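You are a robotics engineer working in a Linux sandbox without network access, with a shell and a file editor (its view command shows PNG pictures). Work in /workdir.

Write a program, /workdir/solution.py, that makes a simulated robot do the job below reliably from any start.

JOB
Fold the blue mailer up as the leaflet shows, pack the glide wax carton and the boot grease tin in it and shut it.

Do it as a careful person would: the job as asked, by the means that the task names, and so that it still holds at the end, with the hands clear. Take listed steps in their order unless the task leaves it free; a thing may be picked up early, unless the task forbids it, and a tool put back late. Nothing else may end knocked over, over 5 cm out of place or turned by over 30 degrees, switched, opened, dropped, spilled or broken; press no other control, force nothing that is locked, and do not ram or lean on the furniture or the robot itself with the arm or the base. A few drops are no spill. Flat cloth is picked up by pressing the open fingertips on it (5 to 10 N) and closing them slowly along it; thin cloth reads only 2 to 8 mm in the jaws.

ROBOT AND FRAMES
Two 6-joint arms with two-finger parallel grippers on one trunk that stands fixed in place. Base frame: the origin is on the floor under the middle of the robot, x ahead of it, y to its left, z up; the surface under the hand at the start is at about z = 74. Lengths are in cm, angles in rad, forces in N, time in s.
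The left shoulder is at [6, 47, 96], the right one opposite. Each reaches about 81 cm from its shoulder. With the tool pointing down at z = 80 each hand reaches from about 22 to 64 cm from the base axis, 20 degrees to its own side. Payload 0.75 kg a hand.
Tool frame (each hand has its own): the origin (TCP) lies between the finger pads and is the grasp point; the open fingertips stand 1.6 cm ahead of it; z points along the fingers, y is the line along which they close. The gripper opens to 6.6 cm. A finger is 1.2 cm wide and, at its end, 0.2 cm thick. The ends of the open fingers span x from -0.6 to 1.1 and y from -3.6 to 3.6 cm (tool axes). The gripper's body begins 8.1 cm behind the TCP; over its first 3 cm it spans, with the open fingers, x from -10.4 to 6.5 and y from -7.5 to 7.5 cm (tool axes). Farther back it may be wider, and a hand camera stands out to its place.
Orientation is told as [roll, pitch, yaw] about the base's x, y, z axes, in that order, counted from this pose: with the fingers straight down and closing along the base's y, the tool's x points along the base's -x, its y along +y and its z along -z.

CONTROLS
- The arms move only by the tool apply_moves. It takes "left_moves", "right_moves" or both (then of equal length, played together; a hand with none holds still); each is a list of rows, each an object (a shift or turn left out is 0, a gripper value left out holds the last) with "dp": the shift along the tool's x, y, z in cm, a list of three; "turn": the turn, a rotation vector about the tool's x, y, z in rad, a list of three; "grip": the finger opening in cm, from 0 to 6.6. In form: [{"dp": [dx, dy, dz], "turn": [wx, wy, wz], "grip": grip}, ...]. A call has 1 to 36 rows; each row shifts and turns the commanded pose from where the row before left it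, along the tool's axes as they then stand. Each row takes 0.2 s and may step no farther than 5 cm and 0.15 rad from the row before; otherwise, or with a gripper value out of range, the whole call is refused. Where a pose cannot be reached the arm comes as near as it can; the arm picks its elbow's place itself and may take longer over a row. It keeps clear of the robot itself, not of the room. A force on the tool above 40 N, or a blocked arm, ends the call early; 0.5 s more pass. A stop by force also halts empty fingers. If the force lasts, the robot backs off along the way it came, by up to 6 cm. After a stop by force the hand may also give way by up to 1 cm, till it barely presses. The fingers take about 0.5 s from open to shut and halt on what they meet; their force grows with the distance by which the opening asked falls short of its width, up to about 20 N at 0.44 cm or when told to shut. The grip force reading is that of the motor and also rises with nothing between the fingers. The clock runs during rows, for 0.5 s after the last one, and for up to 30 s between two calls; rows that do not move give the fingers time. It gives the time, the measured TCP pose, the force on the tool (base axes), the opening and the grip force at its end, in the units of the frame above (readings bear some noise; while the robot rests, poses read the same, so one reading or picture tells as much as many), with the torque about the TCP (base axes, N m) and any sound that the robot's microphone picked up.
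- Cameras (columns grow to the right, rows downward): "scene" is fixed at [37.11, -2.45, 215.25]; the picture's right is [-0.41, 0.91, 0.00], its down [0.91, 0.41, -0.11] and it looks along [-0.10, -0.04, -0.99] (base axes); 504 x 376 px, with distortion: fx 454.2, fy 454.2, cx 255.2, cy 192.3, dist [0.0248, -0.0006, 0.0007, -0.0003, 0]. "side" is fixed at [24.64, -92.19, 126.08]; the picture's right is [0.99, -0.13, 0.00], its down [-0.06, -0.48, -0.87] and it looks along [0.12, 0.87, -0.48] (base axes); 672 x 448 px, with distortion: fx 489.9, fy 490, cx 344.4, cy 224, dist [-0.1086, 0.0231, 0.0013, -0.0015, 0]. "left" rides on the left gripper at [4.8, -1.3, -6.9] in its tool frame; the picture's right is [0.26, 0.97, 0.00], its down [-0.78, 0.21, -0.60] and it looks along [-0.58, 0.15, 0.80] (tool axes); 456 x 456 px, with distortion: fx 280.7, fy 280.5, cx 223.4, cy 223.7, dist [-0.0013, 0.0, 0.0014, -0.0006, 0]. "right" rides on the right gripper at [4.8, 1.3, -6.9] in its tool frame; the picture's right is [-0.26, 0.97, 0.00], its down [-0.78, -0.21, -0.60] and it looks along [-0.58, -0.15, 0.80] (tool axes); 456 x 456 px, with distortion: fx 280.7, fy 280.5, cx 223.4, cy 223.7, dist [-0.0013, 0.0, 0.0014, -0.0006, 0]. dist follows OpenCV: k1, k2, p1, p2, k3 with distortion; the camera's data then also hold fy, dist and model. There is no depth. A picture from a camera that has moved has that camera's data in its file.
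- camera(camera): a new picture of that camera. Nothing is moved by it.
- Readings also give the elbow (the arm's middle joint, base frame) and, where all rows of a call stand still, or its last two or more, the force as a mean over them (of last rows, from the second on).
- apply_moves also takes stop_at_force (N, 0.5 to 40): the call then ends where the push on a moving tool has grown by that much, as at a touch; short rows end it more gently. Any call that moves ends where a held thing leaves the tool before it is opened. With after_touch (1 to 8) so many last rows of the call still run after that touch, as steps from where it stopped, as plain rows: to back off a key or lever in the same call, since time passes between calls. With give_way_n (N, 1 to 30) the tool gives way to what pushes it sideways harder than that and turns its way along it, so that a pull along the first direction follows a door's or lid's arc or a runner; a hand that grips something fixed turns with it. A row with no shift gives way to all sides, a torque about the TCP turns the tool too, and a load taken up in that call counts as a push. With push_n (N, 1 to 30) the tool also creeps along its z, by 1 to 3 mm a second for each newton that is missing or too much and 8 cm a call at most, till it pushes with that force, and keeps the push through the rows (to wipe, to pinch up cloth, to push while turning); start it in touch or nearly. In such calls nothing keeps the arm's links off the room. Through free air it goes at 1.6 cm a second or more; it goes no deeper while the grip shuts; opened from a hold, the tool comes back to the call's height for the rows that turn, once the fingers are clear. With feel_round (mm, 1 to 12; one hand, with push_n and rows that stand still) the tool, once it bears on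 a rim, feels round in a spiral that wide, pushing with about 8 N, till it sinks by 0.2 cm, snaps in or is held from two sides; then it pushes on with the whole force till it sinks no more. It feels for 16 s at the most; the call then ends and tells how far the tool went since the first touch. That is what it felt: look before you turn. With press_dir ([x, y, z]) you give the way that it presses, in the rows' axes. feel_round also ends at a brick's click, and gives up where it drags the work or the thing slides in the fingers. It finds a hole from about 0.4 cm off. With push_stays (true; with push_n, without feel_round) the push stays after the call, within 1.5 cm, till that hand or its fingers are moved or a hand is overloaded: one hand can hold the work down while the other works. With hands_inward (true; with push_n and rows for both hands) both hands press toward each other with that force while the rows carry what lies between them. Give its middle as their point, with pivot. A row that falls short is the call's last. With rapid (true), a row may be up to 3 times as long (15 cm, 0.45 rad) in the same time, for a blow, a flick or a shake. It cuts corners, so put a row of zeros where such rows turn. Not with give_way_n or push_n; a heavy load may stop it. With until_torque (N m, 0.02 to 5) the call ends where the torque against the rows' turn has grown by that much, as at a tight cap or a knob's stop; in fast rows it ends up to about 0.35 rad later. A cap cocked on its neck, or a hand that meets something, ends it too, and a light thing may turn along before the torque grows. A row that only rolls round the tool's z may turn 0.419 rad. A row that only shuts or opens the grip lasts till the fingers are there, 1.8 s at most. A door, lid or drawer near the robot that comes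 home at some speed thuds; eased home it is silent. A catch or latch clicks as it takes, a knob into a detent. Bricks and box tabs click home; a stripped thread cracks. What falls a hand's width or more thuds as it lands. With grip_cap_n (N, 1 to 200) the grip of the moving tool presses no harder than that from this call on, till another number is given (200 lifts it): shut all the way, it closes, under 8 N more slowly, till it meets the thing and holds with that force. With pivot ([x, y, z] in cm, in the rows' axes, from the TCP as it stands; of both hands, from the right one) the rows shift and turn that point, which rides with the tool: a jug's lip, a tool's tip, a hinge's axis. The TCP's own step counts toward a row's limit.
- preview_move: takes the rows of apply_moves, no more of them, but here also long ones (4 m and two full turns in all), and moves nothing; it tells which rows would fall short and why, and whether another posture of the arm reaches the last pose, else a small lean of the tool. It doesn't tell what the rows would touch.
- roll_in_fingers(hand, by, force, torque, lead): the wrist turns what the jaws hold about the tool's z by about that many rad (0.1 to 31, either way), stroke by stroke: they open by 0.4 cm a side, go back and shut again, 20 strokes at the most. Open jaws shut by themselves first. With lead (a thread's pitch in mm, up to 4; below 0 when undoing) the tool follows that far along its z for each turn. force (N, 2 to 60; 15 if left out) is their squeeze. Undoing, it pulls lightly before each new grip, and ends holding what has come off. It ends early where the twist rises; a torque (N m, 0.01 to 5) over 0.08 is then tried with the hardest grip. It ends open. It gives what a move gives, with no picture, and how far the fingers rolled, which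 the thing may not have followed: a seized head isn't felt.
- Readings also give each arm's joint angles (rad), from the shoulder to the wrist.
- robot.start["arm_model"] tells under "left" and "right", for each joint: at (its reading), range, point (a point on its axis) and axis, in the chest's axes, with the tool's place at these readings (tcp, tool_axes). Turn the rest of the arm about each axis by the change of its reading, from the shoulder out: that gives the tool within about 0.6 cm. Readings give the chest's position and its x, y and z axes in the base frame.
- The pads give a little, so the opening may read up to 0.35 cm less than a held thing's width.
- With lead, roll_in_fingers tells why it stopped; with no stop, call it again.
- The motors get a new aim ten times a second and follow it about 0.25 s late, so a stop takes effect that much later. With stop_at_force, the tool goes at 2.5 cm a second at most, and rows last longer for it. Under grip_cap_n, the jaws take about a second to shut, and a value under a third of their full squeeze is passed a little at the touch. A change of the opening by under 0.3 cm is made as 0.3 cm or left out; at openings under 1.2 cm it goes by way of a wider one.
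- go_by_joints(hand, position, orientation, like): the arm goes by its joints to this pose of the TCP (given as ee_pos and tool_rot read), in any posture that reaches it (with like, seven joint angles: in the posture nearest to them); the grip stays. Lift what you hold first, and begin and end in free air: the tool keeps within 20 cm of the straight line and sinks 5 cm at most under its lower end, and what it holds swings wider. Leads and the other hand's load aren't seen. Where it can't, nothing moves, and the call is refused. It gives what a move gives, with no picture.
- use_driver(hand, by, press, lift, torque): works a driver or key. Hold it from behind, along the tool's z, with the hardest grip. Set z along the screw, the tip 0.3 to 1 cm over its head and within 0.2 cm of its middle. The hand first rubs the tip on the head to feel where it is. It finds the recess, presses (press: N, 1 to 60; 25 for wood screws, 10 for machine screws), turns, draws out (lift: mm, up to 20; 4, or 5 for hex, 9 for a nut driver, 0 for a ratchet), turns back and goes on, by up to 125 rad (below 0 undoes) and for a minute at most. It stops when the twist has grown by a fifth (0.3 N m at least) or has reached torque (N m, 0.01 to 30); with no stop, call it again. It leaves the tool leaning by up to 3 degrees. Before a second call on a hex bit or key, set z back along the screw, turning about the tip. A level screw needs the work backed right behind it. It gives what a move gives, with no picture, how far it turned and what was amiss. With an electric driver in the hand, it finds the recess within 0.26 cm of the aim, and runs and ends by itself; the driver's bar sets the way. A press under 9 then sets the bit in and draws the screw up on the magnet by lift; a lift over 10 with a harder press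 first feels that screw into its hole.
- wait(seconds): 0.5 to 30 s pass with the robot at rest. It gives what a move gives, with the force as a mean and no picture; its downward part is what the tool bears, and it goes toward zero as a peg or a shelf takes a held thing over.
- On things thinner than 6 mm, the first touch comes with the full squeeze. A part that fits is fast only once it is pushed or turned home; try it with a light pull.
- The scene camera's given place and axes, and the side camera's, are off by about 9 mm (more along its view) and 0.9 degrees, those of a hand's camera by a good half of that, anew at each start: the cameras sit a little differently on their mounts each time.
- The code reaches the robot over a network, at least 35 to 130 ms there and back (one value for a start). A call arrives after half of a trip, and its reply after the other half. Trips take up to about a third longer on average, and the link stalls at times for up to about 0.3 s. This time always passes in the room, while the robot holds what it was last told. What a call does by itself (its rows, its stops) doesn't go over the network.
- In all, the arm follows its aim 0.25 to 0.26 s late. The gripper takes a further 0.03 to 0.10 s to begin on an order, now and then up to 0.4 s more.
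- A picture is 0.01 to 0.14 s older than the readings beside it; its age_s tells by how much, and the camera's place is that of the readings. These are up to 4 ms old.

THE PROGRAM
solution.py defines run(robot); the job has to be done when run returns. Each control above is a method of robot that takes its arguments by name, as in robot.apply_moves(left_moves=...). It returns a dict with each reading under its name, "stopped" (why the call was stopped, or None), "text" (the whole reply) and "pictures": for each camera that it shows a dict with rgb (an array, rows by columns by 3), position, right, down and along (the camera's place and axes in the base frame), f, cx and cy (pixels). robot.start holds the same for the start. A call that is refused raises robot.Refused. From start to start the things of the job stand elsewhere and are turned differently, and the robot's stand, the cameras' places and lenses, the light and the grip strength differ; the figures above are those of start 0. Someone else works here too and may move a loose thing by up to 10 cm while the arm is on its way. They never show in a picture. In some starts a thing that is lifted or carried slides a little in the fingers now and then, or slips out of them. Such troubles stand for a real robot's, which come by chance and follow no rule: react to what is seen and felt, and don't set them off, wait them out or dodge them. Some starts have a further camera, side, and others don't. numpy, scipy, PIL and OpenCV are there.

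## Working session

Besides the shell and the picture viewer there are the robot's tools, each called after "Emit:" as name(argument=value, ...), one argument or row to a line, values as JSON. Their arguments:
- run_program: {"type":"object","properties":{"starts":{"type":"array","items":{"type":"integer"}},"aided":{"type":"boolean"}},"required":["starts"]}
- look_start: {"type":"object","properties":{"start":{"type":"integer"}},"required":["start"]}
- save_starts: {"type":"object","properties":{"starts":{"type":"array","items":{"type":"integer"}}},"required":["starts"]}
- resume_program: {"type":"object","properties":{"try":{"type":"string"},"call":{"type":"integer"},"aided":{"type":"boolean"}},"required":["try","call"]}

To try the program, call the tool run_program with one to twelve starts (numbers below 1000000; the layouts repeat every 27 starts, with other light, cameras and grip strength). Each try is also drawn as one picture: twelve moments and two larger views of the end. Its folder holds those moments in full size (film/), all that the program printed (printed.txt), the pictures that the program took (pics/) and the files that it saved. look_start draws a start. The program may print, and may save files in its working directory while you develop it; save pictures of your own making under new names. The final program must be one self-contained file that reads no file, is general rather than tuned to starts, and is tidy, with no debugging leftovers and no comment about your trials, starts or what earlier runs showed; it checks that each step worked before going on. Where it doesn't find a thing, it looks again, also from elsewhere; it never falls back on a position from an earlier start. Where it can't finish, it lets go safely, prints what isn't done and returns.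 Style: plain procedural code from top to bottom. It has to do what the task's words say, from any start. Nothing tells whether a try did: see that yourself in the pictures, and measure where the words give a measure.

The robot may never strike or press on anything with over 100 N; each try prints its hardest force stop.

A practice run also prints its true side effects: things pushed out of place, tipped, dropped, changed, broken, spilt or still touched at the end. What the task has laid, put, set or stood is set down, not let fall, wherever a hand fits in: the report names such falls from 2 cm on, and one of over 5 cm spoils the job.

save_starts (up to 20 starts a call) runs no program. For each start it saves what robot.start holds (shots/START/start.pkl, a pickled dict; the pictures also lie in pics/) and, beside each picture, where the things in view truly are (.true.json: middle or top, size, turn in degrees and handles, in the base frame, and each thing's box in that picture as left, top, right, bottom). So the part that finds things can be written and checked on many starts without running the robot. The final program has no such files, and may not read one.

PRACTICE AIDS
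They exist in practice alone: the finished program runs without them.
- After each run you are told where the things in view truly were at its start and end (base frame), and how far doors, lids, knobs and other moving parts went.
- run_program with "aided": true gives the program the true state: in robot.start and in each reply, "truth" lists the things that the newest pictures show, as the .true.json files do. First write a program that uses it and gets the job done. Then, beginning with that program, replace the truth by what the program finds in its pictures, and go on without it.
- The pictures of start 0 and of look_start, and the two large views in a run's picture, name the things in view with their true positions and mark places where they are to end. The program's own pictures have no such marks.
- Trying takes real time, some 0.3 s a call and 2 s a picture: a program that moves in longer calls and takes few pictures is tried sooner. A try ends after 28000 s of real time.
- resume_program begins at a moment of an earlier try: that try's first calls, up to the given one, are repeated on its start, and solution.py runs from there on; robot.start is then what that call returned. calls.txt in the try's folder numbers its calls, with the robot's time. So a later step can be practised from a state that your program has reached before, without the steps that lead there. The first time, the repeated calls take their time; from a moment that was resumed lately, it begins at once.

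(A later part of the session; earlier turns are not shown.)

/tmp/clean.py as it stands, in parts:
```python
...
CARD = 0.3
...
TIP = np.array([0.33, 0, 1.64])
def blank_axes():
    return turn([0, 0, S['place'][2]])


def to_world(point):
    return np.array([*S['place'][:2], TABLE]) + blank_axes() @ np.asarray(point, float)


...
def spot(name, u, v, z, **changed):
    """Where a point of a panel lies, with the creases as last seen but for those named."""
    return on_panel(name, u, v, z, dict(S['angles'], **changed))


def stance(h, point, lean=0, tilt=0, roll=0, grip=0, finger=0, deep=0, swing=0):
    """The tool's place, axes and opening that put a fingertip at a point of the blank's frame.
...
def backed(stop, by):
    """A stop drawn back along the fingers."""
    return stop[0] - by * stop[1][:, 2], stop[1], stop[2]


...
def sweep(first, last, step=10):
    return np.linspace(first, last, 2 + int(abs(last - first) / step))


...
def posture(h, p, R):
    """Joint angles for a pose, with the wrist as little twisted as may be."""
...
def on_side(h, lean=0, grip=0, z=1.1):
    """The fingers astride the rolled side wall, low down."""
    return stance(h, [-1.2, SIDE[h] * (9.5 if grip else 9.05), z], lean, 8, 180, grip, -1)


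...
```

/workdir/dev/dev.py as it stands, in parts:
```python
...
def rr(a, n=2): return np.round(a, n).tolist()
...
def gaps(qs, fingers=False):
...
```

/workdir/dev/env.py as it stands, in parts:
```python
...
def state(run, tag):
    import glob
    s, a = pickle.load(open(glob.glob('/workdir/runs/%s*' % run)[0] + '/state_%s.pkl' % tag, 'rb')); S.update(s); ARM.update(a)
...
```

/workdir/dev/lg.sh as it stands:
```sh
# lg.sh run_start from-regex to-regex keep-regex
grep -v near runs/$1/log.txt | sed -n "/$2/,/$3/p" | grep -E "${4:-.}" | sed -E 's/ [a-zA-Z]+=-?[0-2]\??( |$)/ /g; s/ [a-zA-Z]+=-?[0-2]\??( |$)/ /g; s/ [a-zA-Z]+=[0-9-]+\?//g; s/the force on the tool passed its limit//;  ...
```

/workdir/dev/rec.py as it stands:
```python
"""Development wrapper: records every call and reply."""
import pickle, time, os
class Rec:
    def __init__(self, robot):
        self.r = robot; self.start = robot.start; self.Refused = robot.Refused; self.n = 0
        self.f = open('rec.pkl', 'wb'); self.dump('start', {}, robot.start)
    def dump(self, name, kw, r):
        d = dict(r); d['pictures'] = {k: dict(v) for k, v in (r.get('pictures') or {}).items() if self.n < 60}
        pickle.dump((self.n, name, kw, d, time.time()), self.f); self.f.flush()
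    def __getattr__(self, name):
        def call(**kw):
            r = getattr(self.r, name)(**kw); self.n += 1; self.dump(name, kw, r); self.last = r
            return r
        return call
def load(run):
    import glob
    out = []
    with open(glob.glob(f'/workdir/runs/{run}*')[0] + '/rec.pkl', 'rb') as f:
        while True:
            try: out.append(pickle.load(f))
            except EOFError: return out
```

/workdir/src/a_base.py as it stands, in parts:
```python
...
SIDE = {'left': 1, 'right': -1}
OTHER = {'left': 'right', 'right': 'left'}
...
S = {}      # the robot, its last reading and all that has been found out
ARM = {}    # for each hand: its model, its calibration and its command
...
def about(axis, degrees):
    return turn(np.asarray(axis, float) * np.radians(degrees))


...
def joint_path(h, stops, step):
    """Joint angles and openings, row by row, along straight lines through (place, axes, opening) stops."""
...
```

```bash
cd /workdir && cat dev/env.py; cat dev/calls.py | head -30; W=200 dev/lg.sh 058_start34 '^35[0-9] ' '^395' ; echo; W=200 dev/lg.sh 058_start39 '^39[0-9] ' '^455'
```

```text
import sys, os, pickle, numpy as np
sys.path.insert(0, '/workdir/dev')
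exec(compile(open('/workdir/solution.py').read(), '/workdir/solution.py', 'exec'), globals())
def state(run, tag):
    import glob
    s, a = pickle.load(open(glob.glob('/workdir/runs/%s*' % run)[0] + '/state_%s.pkl' % tag, 'rb')); S.update(s); ARM.update(a)
np.set_printoptions(precision=2, suppress=True, linewidth=150)
# calls.py run first last : tool pose in the base frame and truth per call
exec(open('/workdir/dev/env.py').read())
from rec import load
R=load(sys.argv[1]); state(sys.argv[1],'get_ready'); names=sys.argv[4].split(',') if len(sys.argv)>4 else []
for n,name,kw,d,t in R[int(sys.argv[2]):int(sys.argv[3])+1]:
    if name!='apply_moves': continue
    S['now']=d; out='%d t%.0f'%(n,d['t'])
    for h in HANDS:
        if h+'_moves' in kw:
            p,A=pose(h); out+=' %s%d tip%s z%s g%.2f F%s'%(h[0],len(kw[h+'_moves']),rr(p+A@TIP,1),rr(A[:,2],2),d[h+'_opening'],rr(d[h+'_ft_force'],0))
    for x in d.get('truth') or []:
        k=SHORT.get(x['name'].replace('blue mailer ','')) or ''.join(w[0] for w in x['name'].replace('blue mailer ','').split())
        if k in names: out+=' %s=%s'%(k,round(x['now']) if 'now' in x else '%s,%d,t%d'%(x['centre'],x['yaw'],x['tilt']))
    print(out.replace(', ',',').replace('.0,',','),(d['stopped'] or '')[:50])
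350 upright [-1.96,-10.57,9.98] e [-0.1,-0.1,-0] F [-4,-6,4] 6.59 M[33.8,-0.3],-4,t1 B=88 lbe=90 lfe=87 rbe=89 rfe=88 riw=3 row=84 rwt=4 
351 face [-2.02,-5.4,6.34] e [0.2,0.1,0.4] F [-4,-9,5] 6.6 M[33.6,-0.1],-6 B=88 lbe=91 lfe=87 rbe=90 rfe=90 riw=35 row=90 rwt=67 
352 swung [-1.91,-5.5,6.17] e [0.3,0.1,0.4] F [-3,-8,4] 6.6 M[33.6,-0.1],-6 B=88 F=82 lbe=91 lfe=87 rbe=90 rfe=89 riw=31 row=88 rwt=77 
353 nudged [-2.72,-5.49,5.87] e [-0.5,0.2,0.2] F [-5,-10,3] 3.79 M[33.7,-0.1],-6 B=88 F=89 lbe=91 lfe=87 rbe=90 rfe=89 riw=28 row=86 rwt=84 
354 nudged [-2.73,-5.47,5.36] e [-0.5,0.4,0.3] F [-1,3,6] 3.79 M[33.7,-0.1],-5 B=88 F=90 lbe=90 lfe=87 rbe=90 rfe=89 riw=28 row=87 rwt=90 
356 face [-2.47,-5.69,5.46] e [-0.2,0.2,0.4] F [1,5,0] 6.53 M[33.9,-0.3],-4 B=88 F=85 lbe=89 lfe=87 rbe=89 rfe=89 riw=28 row=85 rwt=86 
358 close [-0.95,-9.27,1.53] e [0.3,0.2,0.2] F [-4,-6,5] 3.47 M[34.3,0.2],-4 B=90 F=85 lbe=90 lfe=87 rbe=89 rfe=89 riw=58 row=89 rwt=93 
361 low [-1.24,-9.46,0.95] e [0.1,0.3,0.1] F [4,8,-1] 3.3 M[34.3,0.3],-4 B=90 F=85 lbe=90 lfe=88 rbe=90 rfe=90 riw=66 row=89 rwt=95 
362 in [-1.32,-9.23,1.04] e [0,0.5,0.2] F [6,13,-6] 0.92 M[34.3,0.1],-4 B=91 F=83 lbe=89 lfe=88 rbe=90 rfe=90 riw=108 row=90 rwt=72 
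366 cap11 [-1.19,-8.81,1.36] e [0,0,0.2] F [-4,-7,3] 0.86 M[34.3,0.1],-4 B=91 F=83 lbe=90 lfe=88 rbe=90 rfe=90 riw=103 row=90 rwt=77 
367 press16 [-1.22,-8.86,1.29] e [0.7,1.3,1.4] F [8,15,3] 0.89 M[34.2,0.1],-4 B=91 F=83 lbe=89 lfe=88 rbe=90 rfe=90 riw=103 row=90 rwt=78 
368   STOP None ["e arm can: row 3 (row 3: the arm would meet the robot's body; short by 0.5 cm and 0.0 rad)"]
368 press23 [-1.26,-8.9,1.16] e [0,-0,0] F [6,11,13] 0.89 M[34.2,0.1],-4 B=91 F=83 lbe=89 lfe=88 rbe=90 rfe=90 riw=100 row=90 rwt=80 
369   STOP None ["arm can: row 1 (row 1: the arm would meet the robot's body; short by 1.0 cm and 0.017 rad)",'heard: click,click']
369 press30 [-1.25,-8.86,1.16] e [-0,-0,-0] F [6,10,13] 0.89 M[34.2,0.1],-4 B=91 F=85 lbe=89 lfe=88 rbe=90 rfe=90 riw=100 row=90 rwt=80 
375   STOP stopped in row 2 (right hand):  at 40 N 
377 firm [-1.22,-8.57,1.62] e [0,0,0] F [0,0,-0] 0.83 M[34.3,0.3],-5 B=91 F=88 lbe=91 lfe=88 rbe=90 rfe=90 riw=98 row=90 rwt=83 
377 SAVED right t 744
387 obs l M35.2,0.8,6 ag=622/12 d=0.1,-0,0.3  | F=88 B=90 lfe=88 lbe=90 rfe=90 rbe=90 row=90 rwt=81 riw=98
388 rolled [-1.49,-9.19,1.51] e [0,0.2,0] F [7,10,-6] 0.83 M[35.1,0.7],7,t7 B=90 F=88 lfe=88 rbe=90 rfe=90 riw=98 row=90 rwt=83 
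391 under [-3.44,19.57,0.94] e [0.1,-0.3,0.1] F [-2,2,6] 5.5 M[35.1,0.7],7,t7 B=90 F=88 lfe=88 rbe=90 rfe=90 riw=98 row=90 rwt=83 
394 pinched [-3.55,17.97,5.96] e [-0.1,-0.2,0] F [3,-3,3] 0.19 M[35.2,0.6],6,t2 B=90 F=88 lfe=88 liw=4 low=25 lwt=4 rbe=90 rfe=90 riw=96 row=90 rwt=84 
395 up [-3.51,9.88,10.67] e [-0.1,0.2,-0] F [-5,10,1] 0.19 M[35.1,0.4],6,t1 F=88 lbe=91 lfe=89 low=84 rbe=90 rfe=90 riw=96 row=90 rwt=84 

390 in [-1.31,-9.34,1.11] e [-0.1,0.2,0] F [5,10,-3] 0.89 M[34.1,-0.1],-5 B=89 F=82 lbe=91 lfe=88 rbe=90 rfe=90 riw=109 row=90 rwt=71 
394 cap11 [-1.23,-8.91,1.34] e [-0,-0.1,0.1] F [-1,-2,6] 0.85 M[34.2,-0.1],-6 B=90 F=83 lbe=91 lfe=88 rbe=90 rfe=90 riw=104 row=90 rwt=76 
395 press16 [-1.23,-8.93,1.35] e [0.7,1.2,1.5] F [8,12,6] 0.85 M[34.1,-0.1],-6 B=90 F=83 lbe=91 lfe=88 rbe=90 rfe=90 riw=104 row=90 rwt=76 
396 press23 [-1.2,-8.92,1.39] e [1.1,1.7,2.2] F [7,10,21] 0.89 M[34.1,-0.1],-6 B=90 F=83 lbe=91 lfe=88 rbe=90 rfe=90 riw=104 row=90 rwt=77 
397   STOP None ["e arm can: row 3 (row 3: the arm would meet the robot's body; short by 0.3 cm and 0.0 rad)",'heard: click,click']
397 press30 [-1.5,-9.17,0.46] e [-0,-0,0] F [7,11,14] 0.93 M[34,-0.3],-6 B=90 F=87 lbe=90 lfe=88 rbe=90 rfe=90 riw=99 row=90 rwt=81 
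407 firm [-1.28,-9.23,0.53] e [-1.3,-1.8,-2.3] F [-4,-7,3] 0.85 M[33.8,-0.3],-6 B=91 F=88 lbe=90 lfe=88 rbe=90 rfe=90 riw=99 row=90 rwt=82 
407 SAVED right t 815
411   STOP None ["e arm can: row 2 (row 2: the arm would meet the robot's body; short by 1.5 cm and 0.0 rad)"]
417 obs l M34.4,0.6,5 ag=662/35 d=-0.1,0.2,0.1 !lbe=88/58 | F=88 B=88 lfe=88 lbe=88 rfe=90 rbe=90 row=90 rwt=81 riw=98
418 rolled [-0.8,-9.1,0.52] e [-0,0.3,0] F [6,8,-2] 0.81 M[34.7,0.3],5,t5 B=89 F=88 lfe=88 rbe=90 rfe=90 riw=99 row=90 rwt=82 
421 under [-3.27,20.55,0.95] e [0.1,0.7,0.2] F [-4,10,5] 5.51 M[35.8,-0.8],5,t7 B=89 F=88 lfe=88 liw=-23 low=7 lwt=-18 rbe=90 rfe=90 riw=98 row=90 rwt=82 
424 pinched [-3.59,18.11,6.46] e [-0.1,-0.1,0.6] F [2,-2,4] 0.0 M[36,-1.2],5 B=87 F=88 lfe=88 liw=-4 low=3 rbe=90 rfe=90 riw=99 row=90 rwt=82 
432 obs l M35.5,-0.8,6 ag=670/31 d=-0.1,0.1,-0.3 !lbe=87/59 | F=88 B=86 lfe=88 lbe=87 rfe=90 rbe=90 row=90 rwt=81 riw=98
433 rolled [-1.88,-7.64,0.59] e [-0.1,0.2,-0.1] F [6,9,-6] 0.81 M[34.6,0.1],5,t7 B=87 F=88 lfe=88 liw=-6 rbe=90 rfe=90 riw=100 row=90 rwt=81 
436 under [-3.44,19.83,1.4] e [0,-0.1,0.6] F [-3,5,8] 5.48 M[35,-0.3],5,t5 B=87 F=88 lbe=59 lfe=88 liw=-4 low=-9 lwt=-3 rbe=90 rfe=90 riw=100 row=90 rwt=80 
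439 pinched [-3.66,18.18,6.29] e [-0.2,-0,0.4] F [2,-2,5] 0.0 M[34.9,0.1],5 B=87 F=88 lbe=59 lfe=88 liw=-6 low=4 rbe=90 rfe=90 riw=100 row=90 rwt=81 
447 obs l M34.4,0.5,6 ag=641/34 d=-0.1,0.1,-0.4 !lbe=87/59 | F=88 B=86 lfe=88 lbe=87 rfe=90 rbe=90 row=90 rwt=81 riw=98
448 rolled [-0.85,-8.99,0.56] e [-0.1,0.3,0] F [5,8,-3] 0.81 M[34.6,0.2],6,t10 B=87 F=88 liw=-6 lwt=-3 rbe=90 rfe=90 riw=100 row=90 rwt=80 
451 under [-3.53,19.73,1.3] e [-0,-0.2,0.5] F [-3,3,7] 5.48 M[34.7,0.1],6,t9 B=87 F=88 lbe=59 lfe=88 liw=-6 lwt=-3 rbe=90 rfe=90 riw=100 row=90 rwt=80 
454 pinched [-3.56,18.5,6.07] e [-0.1,0.3,0.2] F [2,1,3] 0.18 M[35.1,-0.4],5,t3 B=84 F=88 lfe=88 low=17 lwt=16 rbe=90 rfe=90 riw=99 row=90 rwt=81 
455 up [-2.63,12.55,9.52] e [0.6,2.9,-1.2] F [-8,28,-7] 0.33 M[36.1,-1.3],5,t5 B=83 F=88 lbe=66 lfe=88 low=24 lwt=70 rbe=90 rfe=90 riw=99 row=90 rwt=81 
```

```bash
cd /workdir && cat > /tmp/t.py <<'E'
exec(open('/workdir/dev/env.py').read())
from rec import load
for run,ns in (('058_start33',(412,413,414,415,416)),('058_start39',(396,397,398,411,412)),('058_start32',(337,338))):
    R=load(run)
    for n,name,kw,d,t in R:
        if n in ns:
            print(run,n,name,{k:len(v) if isinstance(v,list) else v for k,v in kw.items()}); print('   ',[l[:330] for l in d['text'].split('\n') if not l.startswith(('left_','right_','chest','t:'))], d['right_joint angles'])
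E
python3 /tmp/t.py
```

```text
058_start33 412 apply_moves {'right_moves': 3, 'grip_cap_n': 200}
    ["right joints allow a turn about the tool's z of: [0.698, -1.222]"] [0.675, 0.377, 0.0, 2.653, 2.485, 0.901, -1.724]
058_start33 413 apply_moves {'right_moves': 23}
    ["right hand out of reach, approached as far as the arm can: row 12 (row 12: the arm can't take that pose from this posture; short by 0.4 cm and 0.035 rad)", "right joints allow a turn about the tool's z of: [3.142, -3.142]"] [0.925, 0.119, 0.0, 2.386, 0.949, 0.131, 0.031]
058_start33 414 wait {'seconds': 3}
    [] [0.925, 0.117, 0.0, 2.382, 0.941, 0.131, 0.033]
058_start33 415 apply_moves {'right_moves': 20}
    ["right hand out of reach, approached as far as the arm can: row 1 (row 1: the arm can't take that pose from this posture; short by 0.5 cm and 0.035 rad)", "right joints allow a turn about the tool's z of: [2.793, -3.491]"] [0.942, 0.117, 0.0, 2.365, 0.644, 0.136, 0.349]
058_start33 416 apply_moves {'right_moves': 1}
    ["right joints allow a turn about the tool's z of: [2.793, -3.491]"] [0.942, 0.117, 0.0, 2.363, 0.648, 0.14, 0.34]
058_start39 396 apply_moves {'right_moves': 3}
    ["right joints allow a turn about the tool's z of: [4.887, -1.047]"] [1.037, 0.597, 0.0, 1.756, -0.23, 0.672, -1.897]
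058_start39 397 apply_moves {'right_moves': 3}
    ["right hand out of reach, approached as far as the arm can: row 3 (row 3: the arm would meet the robot's body; short by 0.3 cm and 0.0 rad)", "right joints allow a turn about the tool's z of: [0.0, 0.0]", 'heard: click, click'] [1.04, 0.613, 0.0, 1.766, -0.234, 0.654, -1.892]
058_start39 398 apply_moves {'right_moves': 2}
    ["right joints allow a turn about the tool's z of: [4.887, -1.047]"] [1.042, 0.644, 0.0, 1.695, -0.208, 0.763, -1.915]
058_start39 411 apply_moves {'left_moves': 7}
    ["left hand out of reach, approached as far as the arm can: row 2 (row 2: the arm would meet the robot's body; short by 1.5 cm and 0.0 rad)", "left joints allow a turn about the tool's z of: [1.571, -0.175]"] [1.031, 0.681, 0.0, 1.613, -0.182, 0.876, -1.957]
058_start39 412 apply_moves {'right_moves': 8}
    ["right joints allow a turn about the tool's z of: [5.236, -0.873]"] [0.983, 0.703, 0.0, 1.567, -0.175, 0.855, -2.176]
058_start32 337 apply_moves {'right_moves': 13}
    ["right hand out of reach, approached as far as the arm can: row 10 (row 10: the arm can't take that pose from this posture; short by 0.5 cm and 0.017 rad)", "right joints allow a turn about the tool's z of: [2.967, -3.142]"] [0.876, 0.155, 0.0, 2.327, 0.923, 0.141, 0.089]
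058_start32 338 apply_moves {'right_moves': 1}
    ["right joints allow a turn about the tool's z of: [2.967, -3.142]"] [0.876, 0.155, 0.0, 2.328, 0.911, 0.141, 0.101]
```

```bash
cd /workdir && cat > /tmp/t.py <<'E'
exec(open('/workdir/dev/env.py').read())
def path(h,tiltf,u=-3.5):
    s,name=SIDE[h],h+' outer'
    def at(a, grip=0):
        point = spot(h + ' inner', u, s * 19.9, 0 if grip else CARD / 2, **{name: a})
        R = about(blank_axes()[:, 0], -s * min(55, 90 - a)) @ stance(h, point, 0, tiltf(a))[1]
        return to_world(point + [0, 0, 0.8 * (a < 1)]) - R @ (TIP + [0, s * grip / 2, 0]), R, grip
    st=backed(at(0,5.5),6)
    ARM[h]['goal']=posture(h,st[0],st[1])
    P=joint_path(h,[at(0,5.5)]+[at(a,5.5) for a in sweep(5,30)]+[at(33,0)]+[at(a) for a in sweep(40,88)]+[at(a) for a in sweep(85,48)],0.6)
    q=np.array([p[0] for p in P]); return q
for run in ['058_start%d'%k for k in (30,32,33,34,38,39,40,43)]:
    for h,tag in (('right','fold_ears'),('left','right')):
        try: state(run,tag)
        except Exception as e: continue
        if h=='left': S['place']=np.array([35.1,0.6,0.1])
        out=[]
        for f in (lambda a:11,lambda a:0,lambda a:-6,lambda a:22,lambda a:30):
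            try:
                q=path(h,f); out.append('%.2f/%.2f/q4 %.1f'%(q[:,4].min(),np.abs(np.diff(q,axis=0)).max(),np.abs(q[:,3]).max()))
            except Trouble as e: out.append('X')
        print(run,h,rr(S['place']),out)
state('058_start33','fold_ears'); print(path('right',lambda a:11)[::3]); print(ARM['right']['range'])
E
python3 /tmp/t.py
```

```text
058_start30 right [34.11, 0.21, -0.07] ['0.14/0.44/q4 2.5', '0.42/0.18/q4 2.0', '0.56/0.14/q4 1.8', 'X', '-1.26/0.25/q4 2.5']
058_start30 left [35.1, 0.6, 0.1] ['0.20/0.45/q4 2.4', '0.47/0.18/q4 2.0', '0.61/0.14/q4 1.8', 'X', '-1.20/0.25/q4 2.4']
058_start32 right [34.16, 0.2, -0.11] ['0.12/0.58/q4 2.6', '0.39/0.20/q4 2.1', '0.53/0.15/q4 1.9', 'X', 'X']
058_start32 left [35.1, 0.6, 0.1] ['0.16/0.46/q4 2.5', '0.43/0.18/q4 2.0', '0.57/0.14/q4 1.8', 'X', '-1.25/0.25/q4 2.5']
058_start33 right [33.29, -0.53, -0.11] ['0.15/0.60/q4 2.5', '0.42/0.20/q4 2.1', '0.56/0.15/q4 1.8', 'X', '-1.27/0.23/q4 2.4']
058_start34 right [33.71, -0.09, -0.1] ['0.13/0.54/q4 2.4', '0.41/0.20/q4 2.0', '0.55/0.15/q4 1.8', 'X', '-1.24/0.24/q4 2.4']
058_start34 left [35.1, 0.6, 0.1] ['0.18/0.46/q4 2.4', '0.46/0.18/q4 2.0', '0.60/0.14/q4 1.8', 'X', '-1.20/0.25/q4 2.4']
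058_start38 right [34.08, -0.35, -0.13] ['0.14/0.57/q4 2.6', '0.42/0.20/q4 2.2', '0.56/0.15/q4 1.9', 'X', 'X']
058_start38 left [35.1, 0.6, 0.1] ['0.14/0.44/q4 2.4', '0.41/0.18/q4 2.0', '0.55/0.14/q4 1.8', 'X', '-1.27/0.25/q4 2.5']
058_start39 right [33.52, -0.23, -0.09] ['0.15/0.52/q4 2.5', '0.42/0.19/q4 2.1', '0.57/0.14/q4 1.8', 'X', '-1.24/0.24/q4 2.4']
058_start39 left [35.1, 0.6, 0.1] ['0.16/0.44/q4 2.4', '0.43/0.18/q4 1.9', '0.57/0.14/q4 1.7', 'X', '-1.23/0.26/q4 2.4']
058_start40 right [33.84, 0.58, -0.1] ['0.14/0.53/q4 2.6', '0.41/0.19/q4 2.2', '0.55/0.15/q4 2.0', 'X', 'X']
058_start40 left [35.1, 0.6, 0.1] ['0.18/0.44/q4 2.4', '0.45/0.18/q4 2.0', '0.60/0.14/q4 1.7', 'X', '-1.22/0.25/q4 2.4']
058_start43 right [33.97, -0.01, -0.09] ['0.17/0.47/q4 2.5', '0.44/0.18/q4 2.1', '0.58/0.14/q4 1.9', 'X', '-1.24/0.25/q4 2.5']
058_start43 left [35.1, 0.6, 0.1] ['0.20/0.43/q4 2.4', '0.47/0.18/q4 2.0', '0.61/0.14/q4 1.8', 'X', '-1.21/0.26/q4 2.5']
[[ 0.5   0.35  2.77  2.33  0.98 -1.78]
 [ 0.56  0.41  2.73  2.39  0.99 -1.78]
 [ 0.6   0.46  2.68  2.44  0.99 -1.79]
 [ 0.64  0.5   2.64  2.48  0.99 -1.79]
 [ 0.66  0.49  2.63  2.49  0.97 -1.77]
 [ 0.67  0.41  2.63  2.47  0.92 -1.72]
 [ 0.69  0.34  2.63  2.45  0.86 -1.67]
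 [ 0.69  0.32  2.63  2.45  0.84 -1.65]
 [ 0.66  0.38  2.65  2.45  0.9  -1.7 ]
 [ 0.73  0.27  2.61  2.43  0.69 -1.61]
 [ 0.81  0.17  2.54  2.33  0.42 -1.43]
 [ 0.88  0.13  2.44  1.87  0.19 -0.92]
 [ 0.95  0.12  2.33  0.39  0.19  0.58]
 [ 1.    0.15  2.19 -0.07  0.38  1.05]
 [ 1.05  0.21  2.05 -0.19  0.59  1.18]
 [ 1.09  0.29  1.89 -0.24  0.78  1.23]
 [ 1.11  0.34  1.82 -0.26  0.87  1.25]
 [ 1.08  0.26  1.95 -0.23  0.71  1.22]
 [ 1.04  0.19  2.1  -0.16  0.51  1.15]
 [ 0.99  0.14  2.24  0.01  0.32  0.97]
 [ 0.93  0.12  2.36  0.75  0.15  0.22]
 [ 0.86  0.13  2.47  2.06  0.24 -1.13]]
[[-3.05  3.05]
 [-1.82  1.22]
 [ 0.03  3.11]
 [-3.05  3.05]
 [-1.83  2.2 ]
 [-3.05  3.05]]
```

```bash
cd /workdir && cat > /tmp/t2.py <<'E'
src=open('/tmp/t.py').read().split('for run in')[0]
exec(src)
F={'11':lambda a:11,'a':lambda a:np.interp(a,[0,33,60,80],[11,-3,-3,11]),'b':lambda a:np.interp(a,[0,33,55,75],[11,0,0,11]),'c':lambda a:np.interp(a,[55,75],[0,11]),'d':lambda a:np.interp(a,[55,80],[-3,11])}
for run in ['058_start%d'%k for k in (32,33,38)]:
    for h,tag in (('right','fold_ears'),('left','right')):
        try: state(run,tag)
        except Exception as e: continue
        if h=='left': S['place']=np.array([35.1,0.6,0.1])
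        out=[]
        for k,f in F.items():
            q=path(h,f); o=OTHER[h]; qo=ARM[o]['goal'].copy()
            if h=='left':
                st=on_side('right',z=1.5); qo=posture('right',st[0],st[1])
            worst={}
            for qi in q[::2]:
                for n,v in gaps({h:(qi,2.0),o:(qo,0.5)}).items():
                    if n[0] in (h[0],'h') and v<worst.get(n,3): worst[n]=v
            print(run,h,k,'%.2f/%.2f'%(q[:,4].min(),np.abs(np.diff(q,axis=0)).max()),' '.join('%s=%.1f'%kv for kv in sorted(worst.items(),key=lambda kv:kv[1])[:4]))
E
python3 /tmp/t2.py
```

```text
058_start32 right 11 0.12/0.58 rcam/plate=1.6 rrail/table=1.7 rd405/flap=1.8
058_start32 right a 0.44/0.18 rcam/plate=1.6 rrail/table=1.7 rd405/flap=1.8
058_start32 right b 0.34/0.23 rcam/plate=1.6 rrail/table=1.7 rd405/flap=1.8
058_start32 right c 0.34/0.23 rd405/flap=1.8 rrail/table=2.1
058_start32 right d 0.40/0.19 rd405/flap=1.4 rrail/table=2.1
058_start32 left 11 0.16/0.46 ld405/flap=1.3 lrail/table=1.9 lcam/plate=2.8
058_start32 left a 0.47/0.17 ld405/flap=1.3 lrail/table=1.9 lcam/plate=2.8
058_start32 left b 0.37/0.21 ld405/flap=1.3 lrail/table=1.9 lcam/plate=2.8
058_start32 left c 0.37/0.21 ld405/flap=1.8 lrail/table=2.1
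058_start32 left d 0.44/0.18 ld405/flap=1.3 lrail/table=2.1
058_start33 right 11 0.15/0.60 rcam/plate=0.9 rrail/table=1.7 rd405/flap=1.8 rrail/plate=2.8
058_start33 right a 0.46/0.18 rcam/plate=0.9 rrail/table=1.7 rd405/flap=1.8 rrail/plate=2.8
058_start33 right b 0.36/0.23 rcam/plate=0.9 rrail/table=1.7 rd405/flap=1.8 rrail/plate=2.8
058_start33 right c 0.36/0.23 rd405/flap=1.8 rrail/table=2.1
058_start33 right d 0.42/0.20 rd405/flap=1.4 rrail/table=2.1
058_start38 right 11 0.14/0.57 rcam/plate=1.2 rrail/table=1.7 rd405/flap=1.8
058_start38 right a 0.48/0.18 rcam/plate=1.2 rrail/table=1.7 rd405/flap=1.8
058_start38 right b 0.37/0.23 rcam/plate=1.2 rrail/table=1.7 rd405/flap=1.8
058_start38 right c 0.37/0.23 rd405/flap=1.4 rrail/table=2.2
058_start38 right d 0.44/0.19 rd405/flap=1.4 rrail/table=2.1
058_start38 left 11 0.14/0.44 ld405/flap=1.4 lrail/table=1.9 lcam/plate=2.8
058_start38 left a 0.45/0.16 ld405/flap=1.4 lrail/table=1.9 lcam/plate=2.8
058_start38 left b 0.35/0.21 ld405/flap=1.4 lrail/table=1.9 lcam/plate=2.8
058_start38 left c 0.35/0.21 ld405/flap=1.4 lrail/table=2.2
058_start38 left d 0.42/0.18 ld405/flap=1.4 lrail/table=2.1
```

```bash
cd /workdir && W=220 dev/lg.sh 058_start30 '^25[0-9] ' '^285'; python3 dev/calls.py 058_start30 262 276 M,B,lbe,lfe; echo;  W=220 dev/lg.sh 058_start45 '^34[0-9] ' '^365'; python3 dev/calls.py 058_start45 350 357 M,B,lbe,lfe
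```

```text
255 obs l M34.1,0.3,-3 ag=574/49 d=0.1,0.1,-0.2  | F=86 B=27 rfe=90 rbe=87
259 ear [-2.46,6.09,3.46] e [0.4,0.1,-0] F [-5,8,3] 0.0 M[34.4,0.6],-3 B=27 F=86 lfe=142 rbe=86 rfe=89 
267 obs l M34.3,0.1,-4 ag=606/33 d=0.2,-0,-0.2  | F=86 B=27 lfe=85 rfe=89 rbe=87
272   STOP stopped in row 1 (left hand):  at 40 N 
273 under [8.99,13.08,0.35] e [0.3,0.4,-0.2] F [-9,7,7] 2.98 M[34.4,0.6],-3 B=26 F=86 lfe=85 rbe=86 rfe=89 
274 top [7.38,5.8,2.95] e [0.1,0.5,-0.3] F [-7,8,3] 2.98 M[34.5,0.5],-4 B=25 F=86 lbe=155 lfe=85 rbe=86 rfe=89 
282 obs l M34.3,0,-4 ag=607/39 d=0.1,-0,-0.3  | F=86 B=25 lfe=85 lbe=77 rfe=88 rbe=87
288 under [6.94,10.93,4.43] e [0.1,0.1,0.1] F [-8,6,4] 2.98 M[34.5,0.5],-3 B=24 F=86 lbe=78 lfe=85 rbe=86 rfe=89 
289 top [7.66,5.31,2.55] e [0,0.3,-0.1] F [-8,8,5] 2.98 M[34.5,0.5],-3 B=24 F=86 lbe=165 lfe=85 rbe=86 rfe=89 
297 obs l M34.3,0,-4 ag=586/58 d=0.1,-0.1,-0.2  | F=86 B=22 lfe=85 lbe=87 rfe=87 rbe=87
297 SAVED lbe t 579
304 wall t34 [3.31,9.33,3.94] e [0.2,-0,0.4] F [2,-5,2] 0.19 M[34.4,0.6],-3 B=71 F=86 lbe=90 lfe=85 rbe=86 rfe=89 
314 obs l M34.2,0.1,-4 ag=633/23 d=0.1,-0,-0.5  | F=86 B=34 lfe=85 lbe=90 rfe=87 rbe=87
322 wall t34 [2.39,9.29,3.62] e [-0,-0.1,0.7] F [-1,-1,10] 0.19 M[34.4,0.7],-2 B=83 F=86 lbe=89 lfe=85 rbe=86 rfe=89 
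332 obs l M34.1,0.2,-4 ag=602/44 d=0.1,0,-0.2  | F=86 B=43 lfe=85 lbe=90 rfe=86 rbe=88
340 wall t30 [2.08,9.08,3.36] e [-0,-0.3,0.7] F [-0,-2,6] 0.19 M[34.4,0.7],-2 B=89 F=86 lbe=90 lfe=85 rbe=86 rfe=89 
344 SAVED fold_ears t 666
344 == lock_sides
348 obs r M34.4,0.2,-3 ag=681/19 d=0.3,-0.1,-0.3  | F=81 B=89 lfe=85 lbe=90 rfe=87 rbe=86
349 rolled [2.27,9.88,3.38] e [0.3,0.3,0] F [5,-10,-1] 0.19 M[35.1,0.9],0,t7 B=89 F=81 lbe=88 lfe=85 low=7 rbe=86 
352 under [-3.82,-19.61,0.82] e [-0.3,0.3,0] F [-3,-4,7] 5.47 M[35.2,0.9],0,t7 B=89 F=81 lbe=87 lfe=85 low=7 rfe=89 
355 pinched [-3.54,-18.03,5.95] e [-0.1,0.2,0] F [3,4,2] 0.19 M[35.2,0.9],-1,t2 B=89 F=81 lbe=90 lfe=85 rfe=89 riw=3 row=27 rwt=3 
356 up [-3.58,-9.83,10.6] e [-0.1,-0.1,-0.1] F [-7,-11,0] 0.19 M[35.2,0.8],-1,t1 B=90 lbe=89 lfe=84 rfe=89 row=86 
366 obs r M35.1,0.4,-2 ag=641/20 d=0.2,0,0.4  | F=81 B=89 lfe=84 lbe=90 rfe=87 rbe=87 row=45
371 upright [-1.87,-10.55,9.99] e [0,-0.1,0] F [-6,-7,4] 6.55 M[35.2,0.8],-2 B=90 lbe=90 lfe=84 rbe=89 rfe=89 riw=3 row=84 rwt=4 
372 face [-1.84,-5.62,6.03] e [0.4,-0.1,0.1] F [-5,-9,5] 6.58 M[35.2,0.8],-2 B=90 lbe=90 lfe=84 rbe=90 rfe=90 riw=42 row=90 rwt=65 
373 swung [-1.73,-5.63,5.94] e [0.4,-0.1,0.1] F [-2,-9,3] 6.6 M[35.2,0.8],-2 B=90 F=82 lbe=90 lfe=84 rbe=90 rfe=89 riw=38 row=86 rwt=75 
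374 nudged [-2.69,-5.52,5.64] e [-0.5,0.1,-0] F [-6,-10,4] 3.82 M[35.2,0.8],-2 B=90 F=87 lbe=89 lfe=84 rbe=90 rfe=89 riw=38 row=86 rwt=79 
375 nudged [-2.55,-5.57,5.31] e [-0.3,0.3,0.2] F [0,3,6] 3.82 M[35.3,0.7],-1 B=90 F=87 lbe=89 lfe=84 rbe=90 rfe=89 riw=37 row=86 rwt=84 
377 face [-2.37,-5.71,5.27] e [-0.1,0.1,0.2] F [-6,-6,5] 6.55 M[35.4,0.7],-1 B=90 F=83 lbe=88 lfe=84 rbe=90 rfe=89 riw=36 row=86 rwt=81 
378 close [-1.14,-9.58,1.45] e [0.1,-0.1,0.1] F [-6,-11,7] 3.34 M[35.6,1],-1 B=90 F=84 lbe=90 lfe=86 rbe=90 rfe=89 riw=63 row=89 rwt=90 
380 low [-1.08,-9.46,1.14] e [0.1,-0.1,0.1] F [-6,-10,4] 3.12 M[35.7,1.1],-1 B=90 F=84 lbe=90 lfe=86 rbe=90 rfe=90 riw=70 row=89 rwt=91 
382 in [-1.29,-9.34,1.1] e [-0.1,0.2,0] F [7,11,-7] 0.91 M[35.6,1.1],-2 B=90 F=84 lbe=90 lfe=86 rbe=90 rfe=90 riw=109 row=90 rwt=71 
386 cap11 [-1.04,-8.88,1.42] e [0.2,-0,0.2] F [-4,-7,1] 0.86 M[35.5,1.1],-1 B=90 F=84 lbe=89 lfe=85 rbe=90 rfe=90 riw=110 row=90 rwt=70 
387 press16 [-1.21,-9.01,1.33] e [0.8,1.1,1.5] F [9,14,3] 0.89 M[35.3,1],-1 B=90 F=84 lbe=89 lfe=85 rbe=90 rfe=90 riw=109 row=90 rwt=71 
388   note None ['heard: click,click']
388 press23 [-1.25,-9,0.98] e [1.1,1.6,1.9] F [7,10,18] 0.91 M[35.3,1],-1 B=90 F=84 lbe=89 lfe=85 rbe=90 rfe=90 riw=100 row=90 rwt=80 
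396 firm [-1.1,-8.81,1.67] e [0.1,-0.2,0.1] F [2,-1,0] 0.82 M[35.4,1.2],-1 B=91 F=85 lbe=90 lfe=86 rbe=90 rfe=90 riw=100 row=90 rwt=81 
396 SAVED right t 787
406 obs l M34.8,0.2,6 ag=578/17 d=0.2,-0.1,-0.5  | F=88 B=90 lfe=81 lbe=89 rfe=90 rbe=90 row=90 rwt=81 riw=98
407 rolled [-1.16,-9.13,1.68] e [0.1,0.1,0.1] F [8,11,-0] 0.82 M[35,0.8],7,t7 B=90 F=87 lfe=82 rbe=90 rfe=90 riw=100 row=90 rwt=81 
410 under [-3.39,19.78,0.98] e [0.1,-0.1,0.2] F [-4,4,5] 5.5 M[35,0.7],7,t7 B=90 F=88 lfe=82 rbe=90 rfe=90 riw=100 row=90 rwt=81 
413 pinched [-3.53,18.28,5.83] e [-0.1,0.1,-0.1] F [2,-3,4] 0.19 M[34.9,0.8],7,t1 B=90 F=88 lfe=82 liw=3 low=26 lwt=4 rbe=90 rfe=90 riw=99 row=90 rwt=82 
414 up [-3.56,10.06,10.61] e [-0.1,0.3,-0.1] F [-5,10,-1] 0.19 M[34.9,0.8],7,t1 F=88 lbe=89 lfe=89 low=84 lwt=3 rbe=90 rfe=90 riw=99 row=90 rwt=81 
424 obs l M34.6,0.2,6 ag=558/40 d=0.1,-0.2,-0.1  | F=89 B=90 lfe=83 lbe=87 low=42 rfe=90 rbe=90 row=90 rwt=81 riw=98
428 upright [-1.89,10.64,9.88] e [-0,0.2,-0.1] F [-5,6,3] 6.55 M[34.9,0.8],7 F=88 lbe=89 lfe=89 liw=3 low=83 lwt=4 rbe=90 rfe=90 riw=99 row=90 rwt=81 
429 face [-1.89,5.8,5.97] e [0.3,0.3,0.1] F [-5,9,4] 6.58 M[34.9,0.8],7 F=88 lbe=90 lfe=90 liw=11 low=90 lwt=92 rbe=90 rfe=90 riw=99 row=90 rwt=81 
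430 face [-1.87,5.8,5.35] e [0.4,-0,0.3] F [2,-2,7] 6.58 M[34.9,0.8],7 F=88 lbe=90 lfe=90 liw=13 low=90 lwt=99 rbe=90 rfe=90 riw=99 row=90 rwt=81 
432 close [-1.21,9.59,1.41] e [0,0.1,0] F [-6,10,8] 3.34 M[34.9,0.8],7 B=90 F=88 lbe=90 lfe=90 liw=53 low=90 lwt=99 rbe=90 rfe=90 riw=99 row=90 rwt=81 
436 low [-1.23,9.69,1.17] e [-0,0.3,0.2] F [-7,11,6] 3.31 M[35,0.8],7 B=90 F=88 lbe=90 lfe=90 liw=58 low=90 lwt=99 rbe=90 rfe=90 riw=99 row=90 rwt=81 
438 in [-1.21,9.5,0.71] e [0,0.2,-0.2] F [1,-1,5] 0.84 M[35.1,0.7],7 B=90 F=89 lbe=90 lfe=90 liw=98 low=90 lwt=83 rbe=90 rfe=90 riw=99 row=90 rwt=81 
448 firm [-1.19,8.9,1.45] e [-0.1,0.5,-0.3] F [1,-1,-0] 0.84 M[35.2,0.6],7 B=90 F=89 lbe=90 lfe=90 liw=96 low=90 lwt=84 rbe=90 rfe=90 riw=99 row=90 rwt=81 
462 obs l M33.4,-0.2,4 ag=575/15 d=0,-0,-0.3  | F=90 B=90 lfe=90 lbe=90 low=90 lwt=81 liw=98 rfe=90 rbe=90 row=90 rwt=81 riw=98
462 SAVED lock_sides t 914
462 == pack_things
466 find l [44.2,30.2] 16 [44,31.6,74.9]
469 see l [44.3,30.2] 10 [44,31.6,74.9]
478 picked [12.52,30.44,0.36] e [-0.1,0.1,-0.2] F [4,-1,3] 4.13 M[33.7,0.2],5 lbe=90 lfe=90 liw=95 low=90 lwt=84 rbe=90 rfe=90 riw=98 row=90 rwt=81 
485 down [0.53,3.31,0.8] e [-0,-0.1,0.2] F [-4,8,2] 4.13 M[33.7,0.2],5 B=90 F=89 lbe=90 lfe=90 liw=95 low=90 lwt=84 rbe=90 rfe=90 riw=98 row=90 
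491 inbox l [0,0] 33 [34.4,3.7,75.2]
496 obs l M33.4,-0.2,4 ag=573/16 d=0,-0,-0.1  | F=90 B=90 lfe=90 lbe=90 low=90 lwt=81 liw=98 rfe=90 rbe=90 row=90 rwt=81 riw=98
500 find r [47,-32.2] 14 [48.1,-31.7,74.9]
503 see r [47.6,-32.7] 13 [48.1,-31.7,74.9]
510 picked [12.39,-33.02,0.74] e [0.2,0.2,0.1] F [-6,-3,2] 5.06 M[33.7,0.3],4 lbe=90 lfe=90 liw=95 low=90 lwt=84 rbe=90 riw=98 row=90 rwt=81 
517 down [0.67,-2.95,1.18] e [0.1,-0,0.4] F [-4,-9,6] 5.06 M[33.7,0.3],4 B=90 F=89 lbe=90 lfe=90 liw=95 low=90 rbe=90 rfe=90 riw=98 row=90 rwt=81 
523 inbox r [0,0] 23 [34.4,-2.5,75.2]
528 obs r M33.4,-0.3,4 ag=527/22 d=0.1,-0.1,0.3  | F=90 B=90 lfe=90 lbe=90 low=90 lwt=81 liw=98 rfe=90 rbe=90 row=90 rwt=81 riw=98
528 SAVED pack_things t 1019
528 == fold_lid
539 obs l M32.8,-0.3,4 ag=508/16 d=0.2,-0,-0.3  | F=90 B=90 lfe=90 lbe=90 low=90 lwt=81 liw=98 rfe=90 rbe=90 row=90 rwt=81 riw=98
547 112 [2.18,4.97,16.24] e [0.2,-0.2,0.3] F [-4,5,6] 0.19 M[33.3,0],4,t1 B=90 T=109 liw=95 lwt=84 rbe=90 rfe=90 riw=98 row=90 rwt=81 
556 obs l M32.7,-0.4,4 ag=439/20 d=0,-0.1,0.0 !T=59/56 | F=90 B=90 T=59 lfe=90 lbe=90 low=90 lwt=81 liw=98 rfe=90 rbe=90 row=90 rwt=81 riw=98
564 twisted [2.66,8.13,12.11] e [0.2,0.2,-0] F [-3,11,0] 0.19 M[33.1,0.1],5,t2 T=56 lbe=90 liw=95 llw=95 low=90 lwt=84 rbe=90 riw=98 row=90 rwt=81 
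573 obs l M32.8,-0.3,4 ag=384/17 d=0.1,-0.1,-0.1  | F=90 B=90 T=59 lfe=90 lbe=90 llw=45 low=90 lwt=81 liw=98 rfe=90 rbe=90 row=90 rwt=81 riw=98
579 folded [4.72,4.31,12.34] e [0.1,0,-0.1] F [-8,5,5] 1.61 M[33.5,0],4,t2 B=90 T=56 lbe=90 liw=95 llw=165 lwt=84 rbe=90 riw=98 row=90 rwt=81 
589 obs r M33.4,-0.6,5 ag=427/14 d=0.2,-0,-0.2 !T=61/56 | F=90 B=90 T=61 lfe=90 lbe=90 llw=172 low=90 lwt=81 liw=98 rfe=90 rbe=90 row=90 rwt=81 riw=98
597 twisted [2.51,-7.96,12.17] e [0,-0,0.1] F [-5,-10,0] 0.19 M[33.5,-0.2],7,t1 B=90 T=56 lbe=90 liw=95 llw=172 lwt=84 rbe=90 riw=98 rlw=95 row=90 rwt=81 
606 obs r M33.4,-0.8,6 ag=497/27 d=0.3,-0.2,-0.8 !T=59/56 | F=90 B=90 T=59 lfe=90 lbe=90 llw=172 low=90 lwt=81 liw=98 rfe=90 rbe=90 rlw=46 row=90 rwt=81 riw=98
610 folded [4.61,-4.42,12.25] e [-0.1,-0.1,-0.2] F [-7,-6,5] 1.46 M[33.7,0],7 B=90 T=56 lbe=90 liw=95 llw=172 lwt=84 rbe=90 riw=98 rlw=163 row=90 rwt=81 
624 obs l M33.6,0,5 ag=496/9 d=0.1,-0,-0.3 !rlw=107/104 !T=59/55 | F=90 B=90 T=59 lfe=90 lbe=90 llw=103 low=90 lwt=81 liw=98 rfe=90 rbe=90 rlw=107 row=90 rwt=81 riw=98
624 SAVED fold_lid t 1216
624 == shut_mailer
631 flap [3.85,1.81,15.41] e [-0.4,-0.2,0.2] F [1,1,7] 4.58 M[33.9,0.5],6 B=90 F=90 L=5 T=106 lbe=90 lfe=90 liw=95 llw=103 low=90 lwt=84 rlw=104 rwt=81 
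632 corner [4.03,1.77,15.27] e [-0.2,-0.2,0] F [5,-3,6] 3.82 M[33.9,0.5],6 B=90 F=90 L=3 T=115 lbe=90 lfe=90 liw=95 llw=103 low=90 lwt=84 rlw=104 rwt=81 
634 lid70 [-3.43,2.24,7.42] e [-0.2,-0.1,-0.1] F [1,-3,5] 2.98 M[34,1],6 B=91 F=90 L=77 T=115 lfe=90 liw=95 llw=103 low=90 lwt=84 rfe=90 rlw=103 rwt=81 
635 rolled [-3.85,2.41,7.5] e [0.3,0.1,0.2] F [1,0,-4] 4.68 M[33.3,1.1],7 B=90 F=88 L=76 T=100 lbe=90 lfe=90 liw=95 llw=103 low=90 lwt=84 rlw=103 rwt=81 
636 90 [-4.1,2.38,6.61] e [0.5,0.1,0.5] F [-5,12,9] 4.61 M[33.2,1.2],7 B=91 F=88 L=90 T=89 lbe=90 lfe=90 liw=95 llw=103 low=90 lwt=84 rlw=103 rwt=81 
637 press [-4.12,2.41,6.65] e [0.7,-0.4,1.3] F [8,-13,5] 4.63 M[33.2,1.2],7 B=91 F=88 L=90 T=89 lbe=90 lfe=90 liw=95 llw=103 low=90 lwt=84 rlw=103 rwt=81 
645 obs l M32.8,0.7,6 ag=326/5 d=0,-0.2,-0.5  | F=90 B=90 L=90 T=93 lfe=90 lbe=90 llw=103 low=90 lwt=81 liw=98 rfe=90 rbe=90 rlw=107 row=90 rwt=81 riw=98
646 SAVED shut_mailer t 1294
262 t494 l1 tip[32.5,11.5,77.2] z[-0.03,-0.37,-0.93] g0.00 F[-5,5,2.0] M=[34.4,0.6,74.1],-93,t0 lfe=85 lbe=1 B=27 
263 t496 l6 tip[32.8,15.1,85.3] z[-0.03,-0.37,-0.93] g0.00 F[8,-7,-5.0] M=[34.4,0.6,74.1],-93,t0 lfe=85 B=27 lbe=1 
264 t499 l14 tip[33.9,27.3,91.1] z[-0.01,-0.18,-0.98] g6.58 F[7,-5,-2.0] M=[34.4,0.6,74.1],-93,t0 lfe=85 B=27 lbe=1 
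268 t506 l20 tip[44,18.8,85.8] z[0.03,-0.75,-0.66] g2.98 F[-8,3,3.0] M=[34.4,0.6,74.1],-93,t0 lbe=1 lfe=85 B=27 
269 t507 l4 tip[43.7,16.7,77.7] z[0.02,-0.75,-0.66] g2.98 F[-8,3,5.0] M=[34.4,0.6,74.1],-93,t0 lbe=1 lfe=85 
270 t509 l4 tip[44.3,14.1,75.4] z[0.03,-0.75,-0.66] g2.88 F[-16,13,18.0] M=[34.4,0.6,74.2],-93,t0 lbe=1 lfe=85 
271 t509 l1 tip[44.3,14.1,75.3] z[0.03,-0.75,-0.66] g2.88 F[-19,17,23.0] M=[34.4,0.6,74.1],-93,t0 lbe=1 lfe=85 
272 t510 l1 tip[44.4,14,75.4] z[0.03,-0.75,-0.66] g2.90 F[-0,0,2.0] M=[34.4,0.6,74.2],-93,t0 lbe=1 lfe=85 stopped in row 1 (left hand): the force on the too
273 t512 l6 tip[43.9,11.6,75.4] z[0.04,-0.75,-0.67] g2.98 F[-9,7,7.0] M=[34.4,0.6,74.2],-93,t0 lbe=-1 lfe=85 B=26 
274 t520 l35 tip[41.8,4.1,77.7] z[0.07,-0.5,-0.87] g2.98 F[-7,8,3.0] M=[34.5,0.5,74.2],-94,t0 lbe=155 B=25 lfe=85 
276 t533 l14 tip[41.5,9.6,79.1] z[0.04,-0.69,-0.73] g2.98 F[2,-2,3.0] M=[34.5,0.5,74.2],-94,t0 lbe=84 lfe=85 B=24 

340 ear [-2.21,6.12,3.47] e [0.6,0.1,-0] F [-3,6,5] 0.0 M[34.4,0],-5 B=25 F=86 lfe=140 rbe=84 rfe=90 
348 obs l M33.8,0.2,-5 ag=574/64 d=-0.1,0.1,0.1  | F=86 B=25 lfe=84 rfe=89 rbe=83
355   STOP stopped in row 1 (left hand):  at 40 N 
356 under [9.85,14.12,0.29] e [1.3,1.4,-0.1] F [-6,5,3] 3.01 M[34.4,0.1],-5 B=25 F=86 lfe=83 rbe=84 rfe=90 
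357 top [7.78,5.81,2.98] e [0.4,0.4,-0.2] F [-8,9,5] 3.01 M[34.5,0],-5 B=23 F=86 lbe=153 lfe=83 rbe=84 rfe=90 
365 obs l M34,0.1,-5 ag=580/53 d=0,0.1,-0.0  | F=86 B=23 lfe=83 lbe=80 rfe=89 rbe=83
350 t635 l4 tip[43.8,16.6,77.4] z[0.01,-0.74,-0.67] g3.01 F[-7,4,6.0] M=[34.4,0,74.1],-95,t0 lbe=1 lfe=83 
351 t636 l4 tip[44.3,14.2,75.4] z[0.02,-0.75,-0.66] g2.91 F[-16,13,19.0] M=[34.4,0,74.1],-95,t0 lbe=1 lfe=83 
352 t637 l1 tip[44.4,14.1,75.3] z[0.02,-0.75,-0.66] g2.91 F[-10,13,20.0] M=[34.4,0,74.1],-95,t0 lbe=1 lfe=83 
353 t638 l1 tip[44.5,14,75.4] z[0.02,-0.75,-0.66] g2.88 F[-12,14,23.0] M=[34.4,0,74.1],-95,t0 lbe=1 lfe=83 
354 t639 l1 tip[44.4,14.1,75.2] z[0.02,-0.75,-0.66] g2.85 F[-16,18,28.0] M=[34.4,0,74.1],-95,t0 lbe=1 lfe=83 
355 t640 l1 tip[44.5,14.1,75.4] z[0.02,-0.75,-0.66] g2.94 F[-2,0,2.0] M=[34.4,0,74.1],-95,t0 lbe=1 lfe=83 stopped in row 1 (left hand): the force on the too
356 t642 l6 tip[44.6,12.4,75.4] z[0.04,-0.74,-0.67] g3.01 F[-6,5,3.0] M=[34.4,0.1,74.2],-95,t0 lbe=1 lfe=83 B=25 
357 t649 l35 tip[41.8,4,77.7] z[0.06,-0.5,-0.86] g3.01 F[-8,9,5.0] M=[34.5,0,74.2],-95,t0 lbe=153 B=23 lfe=83 
```

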